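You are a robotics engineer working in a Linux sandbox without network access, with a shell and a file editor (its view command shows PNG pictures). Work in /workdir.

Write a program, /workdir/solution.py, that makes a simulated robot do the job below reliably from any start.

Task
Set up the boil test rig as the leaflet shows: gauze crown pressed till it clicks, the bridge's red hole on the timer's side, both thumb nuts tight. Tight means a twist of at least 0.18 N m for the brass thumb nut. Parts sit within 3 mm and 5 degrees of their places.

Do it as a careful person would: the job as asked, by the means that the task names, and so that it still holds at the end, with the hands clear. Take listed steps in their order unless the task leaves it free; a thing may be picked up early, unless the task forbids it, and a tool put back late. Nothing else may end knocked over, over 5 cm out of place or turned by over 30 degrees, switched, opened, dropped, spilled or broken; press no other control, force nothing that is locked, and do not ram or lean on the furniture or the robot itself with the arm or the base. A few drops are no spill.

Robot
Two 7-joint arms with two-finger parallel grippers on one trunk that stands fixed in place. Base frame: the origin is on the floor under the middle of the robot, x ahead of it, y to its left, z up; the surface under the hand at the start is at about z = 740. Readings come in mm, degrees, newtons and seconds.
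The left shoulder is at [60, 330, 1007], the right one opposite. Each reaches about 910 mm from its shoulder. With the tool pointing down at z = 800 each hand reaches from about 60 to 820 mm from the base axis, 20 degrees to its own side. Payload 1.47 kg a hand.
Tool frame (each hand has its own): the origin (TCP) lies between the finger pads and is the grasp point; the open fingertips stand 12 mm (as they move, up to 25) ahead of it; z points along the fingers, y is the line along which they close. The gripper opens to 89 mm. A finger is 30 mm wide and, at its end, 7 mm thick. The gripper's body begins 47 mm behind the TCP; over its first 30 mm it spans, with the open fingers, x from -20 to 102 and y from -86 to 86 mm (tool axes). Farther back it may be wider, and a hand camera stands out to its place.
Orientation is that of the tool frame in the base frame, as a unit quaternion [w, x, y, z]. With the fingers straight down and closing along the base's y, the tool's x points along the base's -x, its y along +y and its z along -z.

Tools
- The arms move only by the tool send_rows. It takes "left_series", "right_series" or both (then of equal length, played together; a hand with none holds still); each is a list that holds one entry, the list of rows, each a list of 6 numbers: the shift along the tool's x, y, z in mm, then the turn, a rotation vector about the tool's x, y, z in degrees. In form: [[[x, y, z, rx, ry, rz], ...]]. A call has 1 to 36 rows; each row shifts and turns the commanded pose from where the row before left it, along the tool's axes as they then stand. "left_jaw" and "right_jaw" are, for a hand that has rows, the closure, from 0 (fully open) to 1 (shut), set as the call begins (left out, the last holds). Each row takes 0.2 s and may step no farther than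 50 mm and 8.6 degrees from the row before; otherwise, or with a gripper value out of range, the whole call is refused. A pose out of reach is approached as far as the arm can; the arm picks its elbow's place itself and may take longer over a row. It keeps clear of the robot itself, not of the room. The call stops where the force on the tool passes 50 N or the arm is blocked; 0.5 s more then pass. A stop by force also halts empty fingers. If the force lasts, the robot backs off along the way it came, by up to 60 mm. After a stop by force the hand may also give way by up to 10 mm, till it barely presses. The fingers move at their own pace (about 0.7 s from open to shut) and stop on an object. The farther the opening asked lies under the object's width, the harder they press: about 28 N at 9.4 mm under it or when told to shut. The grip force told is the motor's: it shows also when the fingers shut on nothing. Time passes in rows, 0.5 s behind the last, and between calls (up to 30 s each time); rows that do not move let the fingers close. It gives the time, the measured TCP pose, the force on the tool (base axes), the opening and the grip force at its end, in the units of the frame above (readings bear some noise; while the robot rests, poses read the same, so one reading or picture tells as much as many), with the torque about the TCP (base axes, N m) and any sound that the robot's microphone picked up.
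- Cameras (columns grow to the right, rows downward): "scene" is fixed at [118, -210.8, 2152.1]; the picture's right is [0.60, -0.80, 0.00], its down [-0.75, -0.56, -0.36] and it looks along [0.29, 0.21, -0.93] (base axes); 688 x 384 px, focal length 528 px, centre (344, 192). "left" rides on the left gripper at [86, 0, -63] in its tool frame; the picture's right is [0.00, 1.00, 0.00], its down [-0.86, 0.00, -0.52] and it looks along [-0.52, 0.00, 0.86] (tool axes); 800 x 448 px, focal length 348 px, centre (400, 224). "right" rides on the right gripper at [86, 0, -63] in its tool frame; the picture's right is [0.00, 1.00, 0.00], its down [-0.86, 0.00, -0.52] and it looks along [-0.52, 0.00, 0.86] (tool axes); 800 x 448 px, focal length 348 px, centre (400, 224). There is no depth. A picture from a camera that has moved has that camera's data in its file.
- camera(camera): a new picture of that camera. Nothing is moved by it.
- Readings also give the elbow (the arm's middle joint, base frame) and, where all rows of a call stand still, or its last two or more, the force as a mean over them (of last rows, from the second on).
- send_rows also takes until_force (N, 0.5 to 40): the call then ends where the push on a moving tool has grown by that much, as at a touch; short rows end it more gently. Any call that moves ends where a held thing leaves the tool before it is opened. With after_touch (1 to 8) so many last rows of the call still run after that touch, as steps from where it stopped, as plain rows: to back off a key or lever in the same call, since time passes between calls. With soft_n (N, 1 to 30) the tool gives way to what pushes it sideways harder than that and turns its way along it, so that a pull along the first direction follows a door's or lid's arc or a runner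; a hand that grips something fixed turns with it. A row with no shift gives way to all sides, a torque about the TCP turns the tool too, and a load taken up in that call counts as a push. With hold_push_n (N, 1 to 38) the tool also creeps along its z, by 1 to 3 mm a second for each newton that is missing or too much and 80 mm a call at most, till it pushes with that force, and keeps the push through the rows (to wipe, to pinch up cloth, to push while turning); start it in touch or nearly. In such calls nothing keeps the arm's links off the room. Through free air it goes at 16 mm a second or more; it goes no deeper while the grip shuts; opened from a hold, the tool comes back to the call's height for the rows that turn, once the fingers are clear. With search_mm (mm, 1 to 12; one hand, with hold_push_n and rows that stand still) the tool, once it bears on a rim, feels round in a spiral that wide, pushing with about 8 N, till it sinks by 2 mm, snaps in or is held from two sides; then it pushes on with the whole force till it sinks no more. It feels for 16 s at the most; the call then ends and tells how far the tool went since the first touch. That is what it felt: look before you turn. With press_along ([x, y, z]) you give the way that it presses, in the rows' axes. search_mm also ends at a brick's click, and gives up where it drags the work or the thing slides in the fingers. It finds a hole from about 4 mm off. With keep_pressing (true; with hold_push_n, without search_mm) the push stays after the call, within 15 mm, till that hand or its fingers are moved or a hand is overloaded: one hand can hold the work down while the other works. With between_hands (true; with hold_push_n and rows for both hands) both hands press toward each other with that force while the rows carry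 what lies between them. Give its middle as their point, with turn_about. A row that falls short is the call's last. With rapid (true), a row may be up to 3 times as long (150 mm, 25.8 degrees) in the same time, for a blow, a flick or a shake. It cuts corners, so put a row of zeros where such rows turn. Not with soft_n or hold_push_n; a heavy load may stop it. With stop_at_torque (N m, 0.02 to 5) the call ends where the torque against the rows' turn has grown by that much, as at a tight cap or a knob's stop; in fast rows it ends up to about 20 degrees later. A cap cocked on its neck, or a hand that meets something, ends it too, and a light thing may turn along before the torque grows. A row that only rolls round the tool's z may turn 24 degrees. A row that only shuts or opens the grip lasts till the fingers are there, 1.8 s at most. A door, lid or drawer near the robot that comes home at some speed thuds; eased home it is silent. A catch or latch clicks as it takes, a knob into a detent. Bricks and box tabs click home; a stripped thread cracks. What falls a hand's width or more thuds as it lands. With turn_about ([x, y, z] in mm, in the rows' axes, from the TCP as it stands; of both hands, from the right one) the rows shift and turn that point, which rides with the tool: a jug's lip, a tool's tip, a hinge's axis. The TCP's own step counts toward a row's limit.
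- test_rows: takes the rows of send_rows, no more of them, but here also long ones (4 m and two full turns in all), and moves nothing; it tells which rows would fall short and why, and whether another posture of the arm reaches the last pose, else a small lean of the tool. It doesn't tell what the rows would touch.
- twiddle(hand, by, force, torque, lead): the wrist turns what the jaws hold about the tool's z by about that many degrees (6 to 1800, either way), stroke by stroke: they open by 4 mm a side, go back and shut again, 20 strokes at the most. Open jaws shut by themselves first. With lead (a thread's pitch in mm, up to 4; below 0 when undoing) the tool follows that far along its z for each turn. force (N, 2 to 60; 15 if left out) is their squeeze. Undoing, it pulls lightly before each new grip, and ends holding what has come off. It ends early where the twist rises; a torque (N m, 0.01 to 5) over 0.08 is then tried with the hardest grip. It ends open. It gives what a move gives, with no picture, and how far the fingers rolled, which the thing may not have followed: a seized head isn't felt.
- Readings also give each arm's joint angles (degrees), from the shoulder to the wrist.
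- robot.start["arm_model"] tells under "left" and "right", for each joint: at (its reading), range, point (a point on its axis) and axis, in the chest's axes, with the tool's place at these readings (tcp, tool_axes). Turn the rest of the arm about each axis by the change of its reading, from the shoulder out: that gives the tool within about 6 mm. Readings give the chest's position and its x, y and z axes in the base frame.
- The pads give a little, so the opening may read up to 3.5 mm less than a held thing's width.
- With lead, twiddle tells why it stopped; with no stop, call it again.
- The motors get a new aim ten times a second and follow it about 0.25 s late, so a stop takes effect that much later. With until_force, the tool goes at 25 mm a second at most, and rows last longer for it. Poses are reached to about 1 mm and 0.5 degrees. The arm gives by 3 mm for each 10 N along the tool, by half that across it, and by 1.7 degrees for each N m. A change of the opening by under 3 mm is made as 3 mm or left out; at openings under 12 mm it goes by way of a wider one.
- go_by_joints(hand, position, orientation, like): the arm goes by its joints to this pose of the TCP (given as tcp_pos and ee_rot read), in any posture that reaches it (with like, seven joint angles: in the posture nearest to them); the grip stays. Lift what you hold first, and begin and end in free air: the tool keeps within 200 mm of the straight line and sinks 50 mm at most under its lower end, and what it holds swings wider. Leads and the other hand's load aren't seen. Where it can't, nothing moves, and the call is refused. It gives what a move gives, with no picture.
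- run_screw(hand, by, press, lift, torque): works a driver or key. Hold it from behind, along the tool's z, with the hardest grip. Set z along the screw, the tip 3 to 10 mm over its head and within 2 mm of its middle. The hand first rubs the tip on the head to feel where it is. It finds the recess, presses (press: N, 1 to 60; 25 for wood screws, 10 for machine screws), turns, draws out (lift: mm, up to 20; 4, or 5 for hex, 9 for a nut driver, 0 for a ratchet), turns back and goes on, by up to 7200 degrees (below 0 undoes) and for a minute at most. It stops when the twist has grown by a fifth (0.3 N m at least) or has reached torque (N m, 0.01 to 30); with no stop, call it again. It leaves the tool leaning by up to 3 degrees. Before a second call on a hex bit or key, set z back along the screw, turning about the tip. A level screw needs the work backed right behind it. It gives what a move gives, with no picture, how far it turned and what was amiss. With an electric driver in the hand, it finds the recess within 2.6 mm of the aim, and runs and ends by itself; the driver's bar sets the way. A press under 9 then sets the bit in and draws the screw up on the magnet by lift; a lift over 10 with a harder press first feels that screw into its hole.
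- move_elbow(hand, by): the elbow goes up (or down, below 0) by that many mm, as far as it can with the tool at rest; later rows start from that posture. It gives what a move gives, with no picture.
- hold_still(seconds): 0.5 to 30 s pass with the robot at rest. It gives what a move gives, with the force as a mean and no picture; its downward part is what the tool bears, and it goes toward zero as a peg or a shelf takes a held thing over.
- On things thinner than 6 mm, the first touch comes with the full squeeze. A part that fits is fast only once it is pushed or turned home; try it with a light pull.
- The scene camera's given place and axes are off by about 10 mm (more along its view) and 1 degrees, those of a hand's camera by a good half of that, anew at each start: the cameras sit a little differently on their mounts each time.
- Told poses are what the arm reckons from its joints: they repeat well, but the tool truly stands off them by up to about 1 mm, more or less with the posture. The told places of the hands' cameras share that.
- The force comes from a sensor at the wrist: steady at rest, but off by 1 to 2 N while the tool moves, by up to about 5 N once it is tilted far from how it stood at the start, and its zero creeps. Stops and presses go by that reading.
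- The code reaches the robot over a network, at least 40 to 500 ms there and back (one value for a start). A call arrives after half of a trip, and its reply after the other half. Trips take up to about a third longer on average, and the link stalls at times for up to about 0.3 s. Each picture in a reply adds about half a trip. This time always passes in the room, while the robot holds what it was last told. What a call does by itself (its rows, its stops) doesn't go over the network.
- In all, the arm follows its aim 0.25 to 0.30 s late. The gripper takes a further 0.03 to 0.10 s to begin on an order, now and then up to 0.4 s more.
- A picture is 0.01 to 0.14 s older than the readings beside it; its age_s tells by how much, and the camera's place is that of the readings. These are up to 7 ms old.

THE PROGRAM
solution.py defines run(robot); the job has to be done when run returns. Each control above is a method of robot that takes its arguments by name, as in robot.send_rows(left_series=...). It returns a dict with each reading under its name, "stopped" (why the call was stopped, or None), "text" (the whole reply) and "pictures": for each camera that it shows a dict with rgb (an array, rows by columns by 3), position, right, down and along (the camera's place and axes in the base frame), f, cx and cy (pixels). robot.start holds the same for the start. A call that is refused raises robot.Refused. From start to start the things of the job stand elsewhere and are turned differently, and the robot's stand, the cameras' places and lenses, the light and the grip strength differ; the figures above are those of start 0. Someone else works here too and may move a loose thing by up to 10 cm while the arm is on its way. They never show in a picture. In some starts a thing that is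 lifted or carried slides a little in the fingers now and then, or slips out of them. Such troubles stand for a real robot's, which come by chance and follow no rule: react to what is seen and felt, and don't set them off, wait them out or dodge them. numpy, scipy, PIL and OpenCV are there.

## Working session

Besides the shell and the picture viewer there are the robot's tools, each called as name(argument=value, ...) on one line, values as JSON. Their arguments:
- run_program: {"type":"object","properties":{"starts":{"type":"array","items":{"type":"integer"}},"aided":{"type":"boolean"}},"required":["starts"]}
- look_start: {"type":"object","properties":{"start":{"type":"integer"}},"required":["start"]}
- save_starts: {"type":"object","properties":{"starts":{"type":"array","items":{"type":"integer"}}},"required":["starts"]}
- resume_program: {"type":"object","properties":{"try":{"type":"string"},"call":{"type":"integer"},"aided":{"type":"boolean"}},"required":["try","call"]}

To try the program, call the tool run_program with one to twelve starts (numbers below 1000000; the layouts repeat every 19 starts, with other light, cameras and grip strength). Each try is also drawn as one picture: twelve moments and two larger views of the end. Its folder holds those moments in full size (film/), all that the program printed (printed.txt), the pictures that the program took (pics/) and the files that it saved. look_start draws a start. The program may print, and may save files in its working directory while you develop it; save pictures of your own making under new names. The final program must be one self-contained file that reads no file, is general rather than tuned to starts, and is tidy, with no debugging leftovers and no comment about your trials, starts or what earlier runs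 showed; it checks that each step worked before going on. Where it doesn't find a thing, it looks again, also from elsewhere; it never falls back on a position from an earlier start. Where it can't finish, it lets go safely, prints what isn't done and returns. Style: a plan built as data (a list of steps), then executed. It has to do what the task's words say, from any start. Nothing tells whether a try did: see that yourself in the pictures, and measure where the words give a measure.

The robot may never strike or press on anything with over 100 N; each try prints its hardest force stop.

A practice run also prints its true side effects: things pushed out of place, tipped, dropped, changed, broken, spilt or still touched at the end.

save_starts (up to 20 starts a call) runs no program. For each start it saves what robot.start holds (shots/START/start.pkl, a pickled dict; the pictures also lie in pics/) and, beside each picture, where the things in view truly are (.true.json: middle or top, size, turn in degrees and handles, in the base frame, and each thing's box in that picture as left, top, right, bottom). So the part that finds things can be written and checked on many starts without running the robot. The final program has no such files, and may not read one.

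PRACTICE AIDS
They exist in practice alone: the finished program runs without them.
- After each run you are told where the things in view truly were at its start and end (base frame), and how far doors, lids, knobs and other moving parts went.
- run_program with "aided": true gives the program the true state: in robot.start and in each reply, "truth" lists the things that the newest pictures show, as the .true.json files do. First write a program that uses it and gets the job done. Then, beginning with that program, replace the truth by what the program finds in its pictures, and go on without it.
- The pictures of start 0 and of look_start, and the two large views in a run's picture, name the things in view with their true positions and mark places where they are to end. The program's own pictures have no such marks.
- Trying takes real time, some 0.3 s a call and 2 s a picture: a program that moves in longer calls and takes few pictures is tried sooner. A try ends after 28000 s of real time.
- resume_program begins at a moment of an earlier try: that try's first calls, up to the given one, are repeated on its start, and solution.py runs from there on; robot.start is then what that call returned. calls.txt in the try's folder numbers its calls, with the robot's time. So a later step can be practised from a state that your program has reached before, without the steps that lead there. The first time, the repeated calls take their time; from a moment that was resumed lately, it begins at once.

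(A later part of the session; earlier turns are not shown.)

```bash
cd /workdir; cat src/45_grips.py; grep -n -i -A8 'def nut\|def post\|"nut"\|"post"' src/25_models.py | head -70
```

```text
# ---------------------------------------------------------------- grips

SPREADS = (13, 10, 8, 6)    # how much wider than a thing the fingers may open round it


@dataclass
class Grips:
    """Ways to hold a thing: tool poses in its frame, its width there, and costs for any use and for seating it."""
    poses: np.ndarray
    widths: np.ndarray
    costs: np.ndarray
    snags: np.ndarray


SLIGHT = (0, 4, -4, 8, -8, 14, -14, 22, -22, 32, -32, 45, -45)
ALL_ROUND = (*SLIGHT, 180, *(sign * pitch for pitch in range(60, 180, 15) for sign in (1, -1)))


def pinches(width, band, depths, places=((0, 0, 0),), pitches=ALL_ROUND, slides=(0,), snag=lambda pitch: 0):
    """Grips on a band of heights, at places (x, y, yaw); the fingertips reach so deep into the band."""
    rows = []
    for (x, y, yaw), pitch, depth, slide in product(places, pitches, depths, slides):
        R = facing(yaw, pitch)
        z = band[1] - depth / 2 if abs(pitch) <= 90 else band[0] + depth / 2
        tcp = (x, y, z) + R @ (slide, 0, max(depth / 2, 6 * abs(R[2, 0])) - finger_reach(width))
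        if not slide or abs(R[2, 0]) > .3:
            rows.append((pose(R, tcp), width, .5 * depths.index(depth) + abs(slide) / 12, snag(pitch)))
    return rows


def round_about(yaws, radius=0.0):
    """Places round an axis, where the fingers close along the radius; the camera on either side."""
    return [(*(radius * spin(Z, yaw)[:2, 0]), yaw + turn) for yaw in yaws for turn in (90, -90)]


def thermometer_grips(length):
    """Across the dial, best so that the camera sees the tip; only for shifting it, by the stem or the dial's faces."""
    rows = pinches(34, (length - 11, length), (10,), slides=(0, 8, -8), snag=lambda pitch: 9 * (-70 < pitch < -15))
    rows += [(T, width, 1.5, np.inf) for back in (34, 50) for T, width, *_ in
             pinches(3.4, (length - back - 5, length - back + 5), (10,), pitches=(90, -90))]
    for side, slide in product((1, -1), (0, 7, -7)):
        R = np.c_[side * Y, side * Z, X]
        rows.append((pose(R, (-7.5 - finger_reach(11), slide, length - 5.5)), 11, 1 + abs(slide) / 12, np.inf))
    return rows


def grips_on(name, rows):
    """A grip is better near the thing's middle, and for seating when that lies beyond the fingers in the picture."""
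    poses, widths, costs, snags = (np.array(column, float) for column in zip(*rows))
    middles = middles_of(SHAPES[name], inverse(poses))
    pads = (poses @ shift(20 * Z))[:, :3, 3]
    levers = np.linalg.norm((pads - SHAPES[name].middle)[:, :2], axis=1)
    return Grips(poses, widths, costs + levers / 40, snags + np.maximum(middles[:, 0] - 10, 0) / 20)


GRIPS = {name: grips_on(name, rows) for name, rows in {
    "pad": pinches(57.8, (0, 12), (6.5, 5), slides=(0, 10, -10)),
    "cup": pinches(52.4, (3, 16.3), (10, 8.5), slides=(0, 10, -10)),
    "wick": pinches(43, (0, 22), (9.4, 7.9), slides=(0, 8, -8)),
    "crown": pinches(52.6, (0, 16), (11, 8), slides=(0, 10, -10)),
    "stand": pinches(73, (0, 63), (28, 17), round_about(range(0, 91, 15))),
    "pot": pinches(62.6, (0, 58.4), (20, 13), round_about(range(45, 136, 15))),
    "lid": pinches(17, (9, 24.2), (12, 9), pitches=SLIGHT),
    "screen": pinches(3, (0, 84), (16, 11, 8), round_about(range(-70, 71, 20), 58.7)),
    "post": pinches(13.8, (0, 140), (34, 22)),
    "bridge": pinches(29.8, (0, 9.8), (7.5, 6), list(product((0,), (22, -22, 40, -40, 58, -58), (90, -90))), SLIGHT),
    "nut": pinches(29.6, (5.9, 15), (9, 7), pitches=(2, -2, *ALL_ROUND), snag=lambda pitch: (pitch / 2) ** 2),
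    "blue": thermometer_grips(94),
    "red": thermometer_grips(116),
    "timer": pinches(29.6, (0, 18), (11, 8), round_about([0]), slides=(0, 9, -9))
             + pinches(43.6, (0, 18), (11, 8), round_about([90]), slides=(0, 9, -9)),
}.items()}


def clearance(tools, boxes, points, far):
    """How far the boxes of a hand keep from the points (up to far), and from the ground, at each tool pose."""
    corners = np.array([list(product(*box.T)) for box in boxes]).reshape(-1, 3)
    world = corners @ tools[:, :3, :3].swapaxes(1, 2) + tools[:, None, :3, 3]
    points = points[((points > world.min((0, 1)) - far) & (points < world.max((0, 1)) + far)).all(1)]
    origin, cell = corners.min(0) - far - 16, 8.0
    near = np.zeros(((corners.max(0) + far + 24 - origin) // cell).astype(int), bool)
    for lo, hi in ((boxes + [[-far], [far]] - origin) // cell).astype(int):
        near[lo[0]:hi[0] + 1, lo[1]:hi[1] + 1, lo[2]:hi[2] + 1] = True
    back, gaps = inverse(tools @ shift(origin)).astype(np.float32), np.full(len(tools), far)
    points, boxes = points.T.astype(np.float32), (boxes - origin).astype(np.float32)
    for part in np.array_split(np.arange(len(tools)), len(tools) * points.shape[1] // 100000 + 1):
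        local = back[part, :3, :3] @ points + back[part, :3, 3:]
        cells = (np.clip(local[:, k] / cell, 0, size - 1).astype(np.int32) for k, size in enumerate(near.shape))
        owner, index = np.nonzero(near[tuple(cells)])
        np.minimum.at(gaps, part[owner], outside_boxes(local[owner, :, index], boxes).min(0))
    return gaps, (world[..., 2] - ground(world)).min(1)


def approaching(width):
    """The room that the hand takes when it comes along its fingers."""
    return gripper_boxes(min(width, OPEN)) - [APPROACH * Z, 0 * Z]


def opening(tool, width, obstacles):
    """The opening round a thing that leaves the most room both inside and outside the fingers."""
    def margin(spread):
        return min(spread / 2, clearance(tool[None], approaching(width + spread), obstacles, 8.0)[0][0] + spread / 100)
    return min(width + max(SPREADS, key=margin), OPEN)


def turns_of(name):
    """Turns about its z that leave a thing as it is."""
    return pose(spin(Z, np.arange(0, 360, RESTS[name][1] or 15)))


def handling(arm, name, T, grips, obstacles, rise):
    """What each grip costs on a thing at T that has to rise or sink there, and the best tool pose for it."""
    tools = T @ turns_of(name) @ grips.poses[:, None]
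    lean = angle(tools[..., :3, 2], -Z)
    costs = np.where(lean < 66, (lean / 30) ** 2, np.inf)
    for lift in (0, rise):
        alive = np.isfinite(costs)
        costs[alive] += arm.strain(shift(lift * Z) @ tools[alive]) / 2
    own = carry(T, SHAPES[name].skin[::len(SHAPES[name].skin) // 500 + 1])
    for width in np.unique(grips.widths):
        shut, opened = gripper_boxes(width), approaching(width + min(SPREADS))
        tests = ((opened, obstacles, 0), (shut[2:], own, 0), (opened, own, 0), (shut, obstacles, 0),
                 (shut, obstacles, min(rise, 40) / 2), (shut, obstacles, min(rise, 40)))
        for boxes, points, lift in tests:
            alive = np.isfinite(costs) & (grips.widths == width)[:, None]
            if alive.any():
                gap, height = clearance(shift(lift * Z) @ tools[alive], boxes, points, 8.0)
                tight = (points is obstacles) * ((1 - gap / 8) ** 2 + np.exp(-height / 2))
                costs[alive] += np.where(np.minimum(gap, height) > .8, tight, np.inf)
    return costs.min(1), tools[np.arange(len(tools)), costs.argmin(1)]
68:def post_shape():
69-    return Shape().block((-6.8, -6.8, 0), (6.8, 6.8, 140), "black").lathe((4, 140, 0), (4, 157), (0, 157))
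70-
71-
72-def bridge_shape():
73-    s = Shape().block((-14.9, -110, 0), (14.9, 110, 9.8))
74-    for y in (SOCKET_Y, -SOCKET_Y):
75-        s.ring(4.75, 9.8, (0, y))
76-    for y, colour in ((0, "blue"), (RED_Y, "red")):
--
108:    "post": post_shape(),
109-    "bridge": bridge_shape(),
110:    "nut": Shape().lathe((4.5, 0, 0), (8, 0), (8, 5.9, 0), (15, 5.9), (14.6, 15), (4.5, 15), (4.5, 0, 0), colour="brass"),
111-    "blue": thermometer_shape(94, "blue"),
112-    "red": thermometer_shape(116, "red"),
113-    "timer": timer_shape(),
114-}
115-
116-
117-# How each thing can rest, as tilts about its y, and the turn about its z after which it looks the same (0: any).
118-RESTS = {
--
121:    "lid": ((0, 147), 0), "screen": ((0, 90, -90, 45), 360), "post": ((0, 90), 90), "bridge": ((0, 180), 360),
122:    "nut": ((0, 180, 90), 0), "blue": ((0, 90, 80, 180), 0), "red": ((0, 90, 82, 180), 0), "timer": ((0, 180, 90), 360),
123-}
124-
125-
126-def twins(yaws=(0,), height=0.0):
127-    """Turns about z and, for a thing of that height, the same turns upside down."""
128-    turns = pose(spin(Z, yaws))
129-    return np.vstack([turns, turns @ swing(spin(X, 180), height / 2 * Z)]) if height else turns
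130-
--
136:    "post": twins(range(0, 90, 6)), "bridge": twins((0, 180), 9.8), "timer": twins((0, 180), 18.2),
137-}
138-
139-
140-def ground(points):
141-    """Height of the bench, the board or the plate under points."""
142-    xy = points[..., :2]
143-    height = np.where(((xy > BOARD[0]) & (xy < BOARD[1])).all(-1), BOARD_Z, BENCH_Z)
144-    return np.where((np.abs(xy) < (75, 120)).all(-1), 0, height)
```

```bash
cd /workdir; for s in 10 6 2 5; do echo == $s; grep -n -i 'twiddle\|TROUBLE\|nut' runs/018_start$s/log.txt | cut -c1-330 | tail -32; done | head -150; cat dev/harness.py | head -120
```

```text
== 10
17:  77 <bridge [-129.1 -0.5 -5. ] t0> <post [-85.6 -325.6 69.5] t0> <post [-85.3 -255.2 69.5] t0> <timer [-53. -195.1 -1.6] t0> <nut [-204.8 103.4 -1.7] t0> <nut [-239.4 -10.9 -11.3] t53> <cup [-180.7 273.1 -3.7] t0> <wick [-241. 347.3 -3.6] t23> <crown [-78.5 247.1 1.7] t0> <lid [-172.6 -353.2 -3.4] t0> <pad [-188.5 199.8 -3.8
276: 398 > do 'left thumb nut' [1031s/1695s]
278: 405 < locate True <nut [-205.4 103.7 -1.7] t0>err[1. 1.2 0.7] t0/0
279: 405 > take Move(left nut c17.0 w30 p-8 lean8/8 seat) [1056s/1726s]
286: 412 > insert Move(left nut c17.0 w30 p-8 lean8/8 seat) 'left thumb nut' [1078s/1753s]
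291: 415 > tighten <nut [-205.4 103.7 -1.7] t0> 'left thumb nut' [1088s/1770s]
292: 416 . l twiddle by=600 torque=0.26 lead=1.25 p [-6.8 98.9 196.8] F [-0.3 -0.4 1. ] w 0.0 22.0 fingers rolled: 442.0 strokes: 4 stopped: the grip shut on nothing STOPPED= the grip shut on nothing T [0.01, 0.05, 0.01]
293: 421 < check <nut [1.3 94.8 163.6] t1> off 5.4 1.3 err[1.7 0.4 -0.1] t1/0 0.37/188 0.39 0.39 0.47 0.26 0.47
294: 421 PRINT left thumb nut tight: the nut does not show in its seat
295: 426 < check <nut [0.9 94.7 163.9] t2> off 5.7 1.5 err[1.3 0.3 0.3] t2/0 0.14/174 0.21 0.21 0.48 0.17 0.48
296: 426 PRINT left thumb nut tight: the nut does not show in its seat
297: 431 < check <nut [0.6 94.9 164. ] t2> off 5.7 1.7 err[1. 0.5 0.3] t2/0 0.22/208 0.22 0.22 0.48 0.18 0.48
298: 431 PRINT left thumb nut tight: the nut does not show in its seat
303: 462 < locate True <nut [1. 95. 164.] t2>err[1.4 0.5 0.4] t2/0
304: 466 < check <nut [1. 95. 163.9] t1> off 5.6 1.4 err[1.4 0.6 0.3] t1/0 0.19/190 0.20 0.20 0.52 0.25 0.52
305: 466 PRINT left thumb nut tight: the nut does not show in its seat
== 6
17:  76 <bridge [-129.7 -1.1 -5. ] t0> <post [-84.7 -325.5 69.5] t0> <post [-84.9 -255.2 69.5] t0> <timer [-118.9 -371.7 -1.6] t0> <nut [-208.8 -87.2 -1.7] t0> <nut [-247.6 161.8 -13.7] t0> <cup [-120.2 398.1 -7.4] t21> <wick [-244.2 365.7 -3.5] t22> <crown [-58.9 161.4 1.7] t0> <lid [-204.9 -322.5 -3.4] t0> <pad [-177.8 167.8 -
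266: 387 > do 'left thumb nut' [1010s/1675s]
268: 394 < locate True <nut [-209.1 -88. -1.7] t0>err[39. -249.5 12.6] t0/0
269: 394 > take Move(left nut c0.5 w30 p0 lean0/0 seat) [1035s/1705s]
276: 402 > insert Move(left nut c0.5 w30 p0 lean0/0 seat) 'left thumb nut' [1059s/1733s]
281: 405 > tighten <nut [-209.1 -88. -1.7] t0> 'left thumb nut' [1067s/1746s]
282: 406 . l twiddle by=600 torque=0.26 lead=1.25 p [-1.3 96.5 186.3] F [-0.7 0. 0. ] w 44.5 0.1 fingers rolled: 600.0 strokes: 5 STOPPED= None T [-0.01, -0.12, 0.01]
283: 408 . l twiddle by=600 torque=0.26 lead=1.25 p [-2.3 97.2 184.4] F [-0.6 0. 0.5] w 44.5 0.0 fingers rolled: 600.0 strokes: 5 STOPPED= None T [-0.01, -0.1, 0.01]
284: 410 . l twiddle by=600 torque=0.26 lead=1.25 p [-1.3 97.8 183.7] F [-0.3 -0.1 0.3] w 44.5 0.1 fingers rolled: 600.0 strokes: 5 STOPPED= None T [0.02, -0.05, 0.01]
285: 412 . l twiddle by=600 torque=0.26 lead=1.25 p [-0.5 95.8 183. ] F [-0.9 -0.4 0.1] w 44.5 0.0 fingers rolled: 353.0 strokes: 5 stopped: the twist at the wrist rose to the torque asked for STOPPED= the twist at the wrist rose to the torque asked for T [0.06, -0.13, 0.01]
286: 417 < check <nut [0.3 95. 157.8] t0> off 0.6 0.3 err[248.8 -67.1 172.1] t0/0 0.54/191 0.57 0.57 0.21 0.53 0.57
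287: 417 PRINT Done: left thumb nut tight
291: 423 < locate True <nut [-247.5 161.4 -13.7] t0>err[1.3 0.1 0.6] t0/0
292: 423 > take Move(right nut c3.9 w30 p-0 lean0/0 seat) [1254s/2107s]
300: 433 > insert Move(right nut c3.9 w30 p-0 lean0/0 seat) 'right thumb nu' [1284s/2153s]
305: 436 > tighten <nut [-247.5 161.4 -13.7] t0> 'right thumb nu' [1293s/2173s]
306: 437 . r twiddle by=600 torque=0.26 lead=1.25 p [2.7 -94.8 186. ] F [0.1 0.2 0.5] w 0.0 22.5 heard: thud fingers rolled: 310.0 strokes: 3 stopped: the grip shut on nothing STOPPED= the grip shut on nothing T [-0.02, 0.03, -0.01]
307: 442 < check <nut [9.5 -83.5 180. ] t12> off 26.5 12.5 err[-11.6 -3.4 164.3] t12/90 0.17/200 0.18 0.18 0.09 0.07 0.18
308: 442 PRINT right thumb nut tight: the nut does not show in its seat
309: 447 < check <nut [36.5 -93.3 182.6] t22> off 43.0 22.4 err[15.4 -13.2 167. ] t22/90 0.25/210 0.27 0.27 0.08 0.04 0.27
310: 447 PRINT right thumb nut tight: the nut does not show in its seat
311: 452 < check <nut [36.5 -93.1 182.3] t22> off 42.9 22.4 err[15.4 -13. 166.7] t22/90 0.24/192 0.25 0.25 0.25 0.14 0.25
312: 452 PRINT right thumb nut tight: the nut does not show in its seat
317: 483 < locate True <nut [20.8 -80. 15.6] t92>err[-0.9 -0.1 0.7] t92/90
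318: 487 < check <nut [19.6 -80.5 15.7] t96> off 134.6 95.8 err[-2.2 -0.6 0.9] t96/90 0.51/224 0.52 0.52 0.49 0.12 0.52
319: 487 PRINT right thumb nut tight: the nut does not show in its seat
== 2
15:  72 <bridge [-129.8 -0.4 -5. ] t0> <post [-85. -325. 69.5] t0> <post [-84.9 -255.1 69.5] t0> <timer [-32.8 -374.3 -1.6] t0> <nut [-227. -111.7 -1.7] t0> <nut [-241.6 72.4 -11.8] t24> <cup [-181.8 273.2 -3.7] t0> <wick [-217.1 391.4 -2.1] t25> <crown [-66. 169.2 1.7] t0> <lid [-193.9 -333.9 -3.4] t0> <pad [-182.1 185. -3.8] t
264: 371 > do 'left thumb nut' [981s/1626s]
267: 379 < locate True <nut [-226.6 -112.5 -1.7] t0>err[-0.1 0.1 0.7] t0/0
268: 379 > take Move(left nut c1.0 w30 p-0 lean0/0 seat) [1001s/1652s]
276: 389 > insert Move(left nut c1.0 w30 p-0 lean0/0 seat) 'left thumb nut' [1028s/1679s]
281: 392 > tighten <nut [-226.6 -112.5 -1.7] t0> 'left thumb nut' [1037s/1692s]
282: 393 . l twiddle by=600 torque=0.26 lead=1.25 p [-1. 97.7 186.9] F [-0.2 1. -0.1] w 44.7 0.1 fingers rolled: 600.0 strokes: 5 STOPPED= None T [-0.13, -0.01, 0.02]
283: 395 . l twiddle by=600 torque=0.26 lead=1.25 p [-0.3 96.9 185. ] F [-0.2 1. -0.1] w 44.7 0.1 fingers rolled: 600.0 strokes: 5 STOPPED= None T [-0.14, -0.02, 0.02]
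284: 397 . l twiddle by=600 torque=0.26 lead=1.25 p [-1.7 98.4 183.5] F [-0.5 1. -0.1] w 44.3 0.1 fingers rolled: 600.0 strokes: 5 STOPPED= None T [-0.12, -0.06, 0.02]
285: 399 . l twiddle by=600 torque=0.26 lead=1.25 p [0.2 96.5 182.9] F [-0.5 0.7 0. ] w 44.3 0.1 fingers rolled: 336.0 strokes: 5 stopped: the twist at the wrist rose to the torque asked for STOPPED= the twist at the wrist rose to the torque asked for T [-0.08, -0.04, 0.02]
286: 404 < check <nut [0.4 95. 158.2] t0> off 0.4 0.1 err[-0.1 0.6 0.6] t0/0 0.37/182 0.36 0.36 0.23 0.57 0.36
287: 404 PRINT Done: left thumb nut tight
291: 410 < locate True <nut [-242. 72.1 -11.1] t24>err[-0.2 0.8 0.4] t24/25
292: 410 > take Move(right nut c3.4 w30 p-0 lean24/0 seat) [1223s/2016s]
299: 418 > insert Move(right nut c3.4 w30 p-0 lean24/0 seat) 'right thumb nu' [1245s/2052s]
304: 421 > tighten <nut [-242. 72.1 -11.1] t24> 'right thumb nu' [1258s/2077s]
305: 422 . r twiddle by=600 torque=0.26 lead=1.25 p [-3.5 -93.9 189.7] F [-0.2 0.3 -0.1] w 44.3 0.1 fingers rolled: 600.0 strokes: 5 STOPPED= None T [-0.05, -0.02, -0.02]
306: 424 . r twiddle by=600 torque=0.26 lead=1.25 p [-2.8 -94.3 188.6] F [-0.2 -0.2 0.4] w 44.3 0.1 fingers rolled: 600.0 strokes: 5 STOPPED= None T [0.03, -0.04, -0.01]
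307: 426 . r twiddle by=600 torque=0.26 lead=1.25 p [-2.3 -93.9 192.3] F [-0.4 0.2 0.4] w 0.0 22.6 fingers rolled: 207.0 strokes: 3 stopped: the grip shut on nothing STOPPED= the grip shut on nothing T [-0.04, -0.07, -0.01]
308: 431 < check <nut [0.2 -94. 159.1] t0> off 1.2 0.2 err[-1.4 -0.3 -1.5] t0/0 0.41/196 0.46 0.46 0.29 0.42 0.46
309: 431 PRINT Done: right thumb nut tight
== 5
17:  74 <bridge [-130.6 -0.8 -4.9] t0> <post [-85.7 -255.2 69.5] t0> <post [-85.8 -325.1 69.5] t0> <timer [-92.5 -392.3 -3.2] t17> <nut [-224.2 -88.8 -1.7] t0> <nut [-162. 227.3 -1.7] t0> <cup [-189.8 306.7 -3.7] t0> <wick [-37.8 220.9 1. ] t0> <crown [-57.8 398.2 -2.8] t17> <lid [-205.6 -280.9 -3.4] t0> <pad [-236.4 138.7 -5.8]
285: 384 > do 'left thumb nut' [1015s/1707s]
289: 395 < locate True <nut [-161.5 227.2 -2.4] t2>err[-1.1 -0.7 -0.1] t2/0
290: 395 > take Move(left nut c1.0 w30 p0 lean2/0 seat) [1049s/1742s]
297: 402 > insert Move(left nut c1.0 w30 p0 lean2/0 seat) 'left thumb nut' [1066s/1764s]
302: 405 > tighten <nut [-161.5 227.2 -2.4] t2> 'left thumb nut' [1075s/1778s]
303: 406 . l twiddle by=600 torque=0.26 lead=1.25 p [-0.3 97.1 184.9] F [-0.3 0.4 -0.1] w 44.3 0.1 fingers rolled: 600.0 strokes: 5 STOPPED= None T [-0.07, -0.04, 0.0]
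304: 408 . l twiddle by=600 torque=0.26 lead=1.25 p [-0.9 96.6 184.4] F [-0.2 0.3 0.1] w 44.3 0.0 fingers rolled: 600.0 strokes: 5 STOPPED= None T [-0.06, -0.03, 0.01]
305: 410 . l twiddle by=600 torque=0.26 lead=1.25 p [1.4 97.7 182.4] F [-0.3 0.6 -0.7] w 44.3 0.0 fingers rolled: 600.0 strokes: 5 STOPPED= None T [-0.1, -0.05, 0.0]
306: 412 . l twiddle by=600 torque=0.26 lead=1.25 p [0.8 96.4 180.8] F [-0.1 0.2 -0.3] w 43.5 0.0 fingers rolled: 356.0 strokes: 5 stopped: the twist at the wrist rose to the torque asked for STOPPED= the twist at the wrist rose to the torque asked for T [-0.04, -0.02, 0.0]
307: 417 < check <nut [0.2 95.4 157.4] t0> off 1.0 0.3 err[-0. -0. -0.3] t0/0 0.35/198 0.35 0.35 0.29 0.59 0.35
308: 417 PRINT Done: left thumb nut tight
312: 424 < locate True <nut [-224.2 -88.1 -1.7] t0>err[-223.8 -184.3 -159.4] t0/0
313: 424 > take Move(right nut c4.2 w30 p2 lean2/2 seat) [1267s/2188s]
320: 431 > insert Move(right nut c4.2 w30 p2 lean2/2 seat) 'right thumb nu' [1282s/2221s]
325: 434 > tighten <nut [-224.2 -88.1 -1.7] t0> 'right thumb nu' [1290s/2239s]
326: 435 . r twiddle by=600 torque=0.26 lead=1.25 p [-0.1 -94.8 185.4] F [-0.5 0. 0.4] w 45.1 0.0 fingers rolled: 600.0 strokes: 5 STOPPED= None T [0.0, -0.09, -0.01]
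327: 437 . r twiddle by=600 torque=0.26 lead=1.25 p [-0.8 -95.3 183.6] F [-0.6 -0.3 0.1] w 45.1 0.0 fingers rolled: 600.0 strokes: 5 STOPPED= None T [0.06, -0.1, 0.0]
328: 439 . r twiddle by=600 torque=0.26 lead=1.25 p [-0.9 -94.1 182.3] F [-0.6 -0.1 0.2] w 45.1 0.1 fingers rolled: 600.0 strokes: 5 STOPPED= None T [0.01, -0.11, -0.01]
329: 441 . r twiddle by=600 torque=0.26 lead=1.25 p [-1.2 -94.9 181.2] F [-0.6 0.1 0.3] w 45.6 0.0 fingers rolled: 417.0 strokes: 5 stopped: the twist at the wrist rose to the torque asked for STOPPED= the twist at the wrist rose to the torque asked for T [0.0, -0.1, -0.01]
330: 446 < check <nut [0.1 -95. 158. ] t1> off 0.3 0.5 err[0.5 -190.4 0.3] t1/0 0.24/188 0.28 0.28 0.24 0.49 0.28
331: 446 PRINT Done: right thumb nut tight


# ================= dev harness
import pickle as _pk, time as _tm, traceback as _tb, sys as _sys, os as _os, re as _re
np.set_printoptions(precision=1,suppress=True,linewidth=250)
_log=open('log.txt','w');_S=dict(n=0,depth=0,t0=_tm.time(),pics=[],job=None,t=0,truth=None,sup=[])
_NAMES={'cream heat pad':'pad','blue burner cup':'cup','black felt wick':'wick','tall mesh pot stand':'stand','tapered test pot':'pot','vented test pot lid':'lid','half windscreen':'screen','square post':'post','thermometer bridge':'bridge','blue dial thermometer':'blue','red dial thermometer':'red','yellow timer':'timer','gauze crown':'crown','brass thumb nut':'nut'}
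def _say(*a): _log.write(_re.sub(r'(?<=\S) +',' ',('%4d %s'%(_S['n'],' '*_S['depth'])+' '.join(map(str,a)))).replace('[ ','[')+'\n');_log.flush()
_print=print
def print(*a):
    _say('PRINT',*a)
    if a[0]!='Done:': _print(*[str(x)[:160] for x in a])
    _S.setdefault('said',[]).append(a)
    if _S['said'][-4:]==[a]*4: raise KeyboardInterrupt
def _vec(T): return np.r_[T[:3,3],turn_of(T[:3,:3])]
def _err(name,T):
    s=SHAPES[name].skin;c=carry(_S['job'].arms[0].rig@T,(s.min(0)+s.max(0))/2);ts=[t for t in _S['truth'] or [] if _NAMES.get(t['name'])==name]
    if not ts: return ''
    t=min(ts,key=lambda t:np.linalg.norm(c-t['centre']));return 'err%s t%.0f/%d'%((c-t['centre']).round(1),angle(T[:3,2],Z),t['tilt'])
def _fmt(v):
    if isinstance(v,np.ndarray): return str(_vec(v)) if v.shape==(4,4) else str(v) if v.size<9 else 'arr%s'%(v.shape,)
    if isinstance(v,(float,np.floating)): return '%.2f'%v
    if isinstance(v,(tuple,list)): return '('+' '.join(_fmt(x) for x in v[:8])+')'
    n=type(v).__name__
    if n=='Thing': return '<%s %s t%.0f>'%(v.name,v.middle.round(1),angle(v.pose[:3,2],Z))
    if n=='Arm': return v.hand
    if n=='Step': return repr(v.text[:14])
    if n=='Move':
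        R=(inverse(v.thing.pose)@v.take)[:3,:3]
        return 'Move(%s %s c%.1f w%.0f p%.0f lean%.0f/%.0f %s)'%(v.arm.hand,v.thing.name,v.cost,v.width,np.degrees(np.arctan2(-R[2,0],-R[2,2])),angle(v.take[:3,2],-Z),angle(v.leave[:3,2],-Z),'seat' if v.seats else 'STAGE')
    return n if n in('View','Job','Search','Shape') else str(v)
class _Proxy:
    def __init__(s,r): s.r=r;s.start=r.start;s.Refused=r.Refused
    def __getattr__(s,name):
        def call(**kw):
            _S['n']+=1
            try: r=getattr(s.r,name)(**kw)
            except s.r.Refused as e: _say('REFUSED',name,e);raise
            _S['t']=r.get('time',_S['t'])
            if name=='camera':
                h=kw['camera'];a=[a for a in _S['job'].arms if a.hand==h][0];p=dict(r['pictures'][h]);p.pop('rgb');_S['truth']=r.get('truth')
                _S['pics'].append(dict(n=_S['n'],hand=h,pic=p,truth=r.get('truth'),tool=a.tool,width=a.width,rig=a.rig,mount=a.camera.mount,wood=a.camera.wood,load=a.load and a.load.name,hold=a.hold,things=[(t.name,t.pose,t.loose) for t in _S['job'].things]))
                return r
            h=kw.get('hand') or ('left' if 'left_series' in kw else 'right');a=[a for a in _S['job'].arms if a.hand==h][0]
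            extra=[_re.sub(r' \((left|right) hand\): the force on the tool changed by as much.*',' TOUCH',x)[:400] for x in r['text'].split('\n') if x and not x.startswith(('left_','right_','chest','time')) and 'joints allow a turn' not in x]
            opts={k:(np.round(v,2) if k!='hand' else v) for k,v in kw.items() if 'series' not in k and k not in('position','orientation','like','press_along','hand')}
            if h+'_tcp_pos' in r and (opts.keys()-{h+'_jaw'} or extra or r['stopped'] or len(kw.get(h+'_series',[[]])[0])<2 or VERBOSE):
                _say('.',h[0],name.replace('send_rows',''),*['%s=%s'%kv for kv in opts.items()],'p',carry(inverse(a.rig),r[h+'_tcp_pos']).round(1),'F',np.array(r[h+'_contact_force']),'w',r[h+'_grip_width'],r[h+'_grasp_force'],*extra,*(['STOPPED=',r['stopped'],'T',r[h+'_ft_torque']] if name=='twiddle' else []),*(['J',r[h+'_joint angles']] if VERBOSE else []))
            return r
        return call
def _trace(cls,name,before=False,post=None):
    f=getattr(cls,name,None)
    if f is None: return
    def g(*a,**k):
        args=' '.join(_fmt(x) for x in a[1:])
        if before: _say('>',name,args,'[%.0fs/%.0fs]'%(_S['t'],_tm.time()-_S['t0']))
        _S['depth']+=1;_S['sup']=[];r=None
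        try: r=f(*a,**k)
        finally:
            _S['depth']-=1
            if not before or r is not None or post: _say('<',name,'' if before or post else args,_fmt(r) if r is not None and type(r).__name__!='View' else '',post(*a) if post else '',*_S['sup'][:7]);_S['sup']=[]
        return r
    setattr(cls,name,g)
_support=support
def support(shape,T,views,scene=()):
    r=_support(shape,T,views,scene);f=_sys._getframe(1)
    while f.f_code.co_name.startswith('<'): f=f.f_back
    if f.f_code.co_name in('take','calibrate'): _say('support','%.2f/%d'%r,_vec(T)[:3])
    elif f.f_code.co_name not in('belief','best'): _S['sup'].append('%.2f'%r[0]+('/%d'%r[1])*(not _S['sup']))
    return r
VERBOSE=False;RESUME=None;STOP=None
for _n in 'do take lay insert survey review tighten press'.split(): _trace(Job,_n,True)
_trace(Job,'calibrate',True,lambda j,a:'%s %s'%(_vec(a.rig),_vec(inverse(a.camera.told)@a.camera.mount)))
_trace(Job,'locate',False,lambda j,t:_fmt(t)+_err(t.name,t.pose))
_trace(Job,'examine',False,lambda j,t,v:'')
_trace(Job,'inspect',False,lambda j,a,**k:'%s %s'%(_vec(inverse(a.hold)),_err(a.load.name,a.tool@a.hold)))
_trace(Job,'check',False,lambda j,a,t,s:_fmt(t)+' off %.1f %.1f '%apart(nearest_alike(t.name,s.pose,t.pose),t.pose)+_err(t.name,t.pose))
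for _n in 'seat_of lower'.split(): _trace(Job,_n,False,lambda *a:'')
_sw=Job.swing_to
def _swing(job,arm,goal,*a,**k):
    try: return _sw(job,arm,goal,*a,**k)
    except Trouble: _say('SWING FAILED goal',_vec(goal),'at',_vec(arm.tool),'J',arm.reading('joint angles'),'want',arm.solve(goal[None],30)[0][0],arm.reply['text'][:300].replace('\n',' | '));raise
Job.swing_to=_swing
def _checkpoint(job,k):
    _pk.dump(dict(k=k,n=_S['n'],things=[(t.name,t.pose,t.loose,t.fast) for t in job.things],arms=[dict({f:getattr(a,f) for f in('rig','zero','pivots','axes','tip')},mount=a.camera.mount,wood=a.camera.wood,reply={x:y for x,y in a.reply.items() if x!='pictures'}) for a in job.arms]),open('ck%d.pkl'%k,'wb'))
    _pk.dump(_S['pics'],open('pics.pkl','wb'));_say('CHECKPOINT',k)
_init=Job.__init__
def _newinit(s,robot):
    _S['job']=s
    if RESUME: robot.start=_pk.load(open('/workdir/shots/0/start.pkl','rb'))
    _init(s,robot)
Job.__init__=_newinit
_survey=Job.survey
def _newsurvey(job):
    if not RESUME:
        _survey(job);_say(*[_fmt(t) for t in job.things[3:]]);return True
    c=_pk.load(open('/workdir/runs/'+RESUME,'rb'));_S['n']=c['n'];_S['k0']=c['k']
    job.things=[Thing(*t) for t in c['things']]
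    for a,d in zip(job.arms,c['arms']):
        a.camera.mount=d.pop('mount');a.camera.wood=d.pop('wood');a.__dict__.update(d)
    return True
_unfold=Job.unfold
Job.unfold=lambda job: RESUME or _unfold(job)
Job.survey=_newsurvey
_do=Job.do
def _newdo(job,step):
    k=PLAN.index(step)
    if k<_S.get('k0',0): return
    _checkpoint(job,k)
    if k==STOP: raise KeyboardInterrupt
    return _do(job,step)
Job.do=_newdo
_run=run
def run(robot):
    try: _run(_Proxy(robot))
    except KeyboardInterrupt: pass
    except BaseException: _say(_tb.format_exc());_print('EXC',_tb.format_exc()[-300:])
    _pk.dump(_S['pics'],open('pics.pkl','wb'));_print('calls',_S['n'],'sim %.0f real %.0f cpu %.0f'%(_S['t'],_tm.time()-_S['t0'],_tm.process_time()))
```

```bash
cd /workdir; sed -n 100,130p runs/019_start6/log.txt | cut -c1-200; ls runs/018_start5 | head -40; cat runs/018_start5/printed.txt | tail -20 | cut -c1-300; tail -5 runs/018_start5/calls.txt | cut -c1-200
```

```text
 483 PULL False 4.0
 484 . r p [1. -95.8 197. ] F [0. 0.3 -0.5] w 29.6 27.2
 484 OFFSET -2 0
 486 . r until_force=3 p [-0.2 -94.4 187.8] F [0. 0.2 0.5] w 29.6 27.0 stopped in row 5 TOUCH
 486 H 6.3 [-0.2 -94.3 156.3]
 487 . r hold_push_n=3 p [-1. -94.6 187.8] F [1. 0.8 2.9] w 29.6 27.4
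 487 H 6.3 [-1. -94.4 156.3]
 488 . r until_force=4 p [-1. -94.5 187.8] F [0.1 0.5 -0.9] w 29.6 27.0 stopped in row 3 TOUCH
 488 PULL True 0.0
 489 . r p [-1. -94.5 187.8] F [0. 0.3 -0.2] w 29.6 27.2
 491 . r until_force=4 p [-0.5 -94.7 192.3] F [-0.1 0.3 0.1] w 29.6 27.2
 491 PULL False 4.4
 492 . r p [-0.6 -94.6 197.2] F [0.2 0.5 -0.4] w 29.6 27.5
 492 OFFSET 2 0
 494 . r until_force=3 p [2.8 -94.3 188.2] F [-0.2 0.4 1. ] w 29.6 26.9 stopped in row 5 TOUCH
 494 H 6.7 [2.7 -94.3 156.7]
 495 . r hold_push_n=3 p [2.6 -94.2 188.2] F [0. 0. 2.6] w 29.6 27.3
 495 H 6.7 [2.5 -94.1 156.7]
 496 . r until_force=4 p [2.3 -94.3 188.3] F [-0.2 0.5 -1.7] w 29.6 27.1 stopped in row 3 TOUCH
 496 PULL True 0.1
 497 . r p [2.1 -94.8 188. ] F [-0.6 -0.1 -1.2] w 29.6 27.0
 499 . r until_force=4 p [2.6 -94.5 189.7] F [0.1 0.3 -1.4] w 29.2 26.2 stopped in row 3 TOUCH
 499 PULL True 1.3
 500 . r p [2.4 -94.3 188.8] F [-0.1 0.2 -1.7] w 29.2 26.5
 502 . r until_force=4 p [2.6 -94.1 189.3] F [0.2 0. 0. ] w 29.2 26.6 stopped in row 3 TOUCH
 502 PULL True 0.1
calls.txt
ck0.pkl
ck1.pkl
ck10.pkl
ck11.pkl
ck12.pkl
ck13.pkl
ck14.pkl
ck15.pkl
ck16.pkl
ck2.pkl
ck3.pkl
ck4.pkl
ck5.pkl
ck6.pkl
ck7.pkl
ck8.pkl
ck9.pkl
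film
film.png
log.txt
pics
pics.pkl
printed.txt
solution.py
calls 520 sim 1687 real 2922 cpu 373
516 1673.3 s send_rows
517 1673.7 s camera
518 1679.5 s send_rows
519 1679.9 s camera
520 1686.9 s send_rows
```

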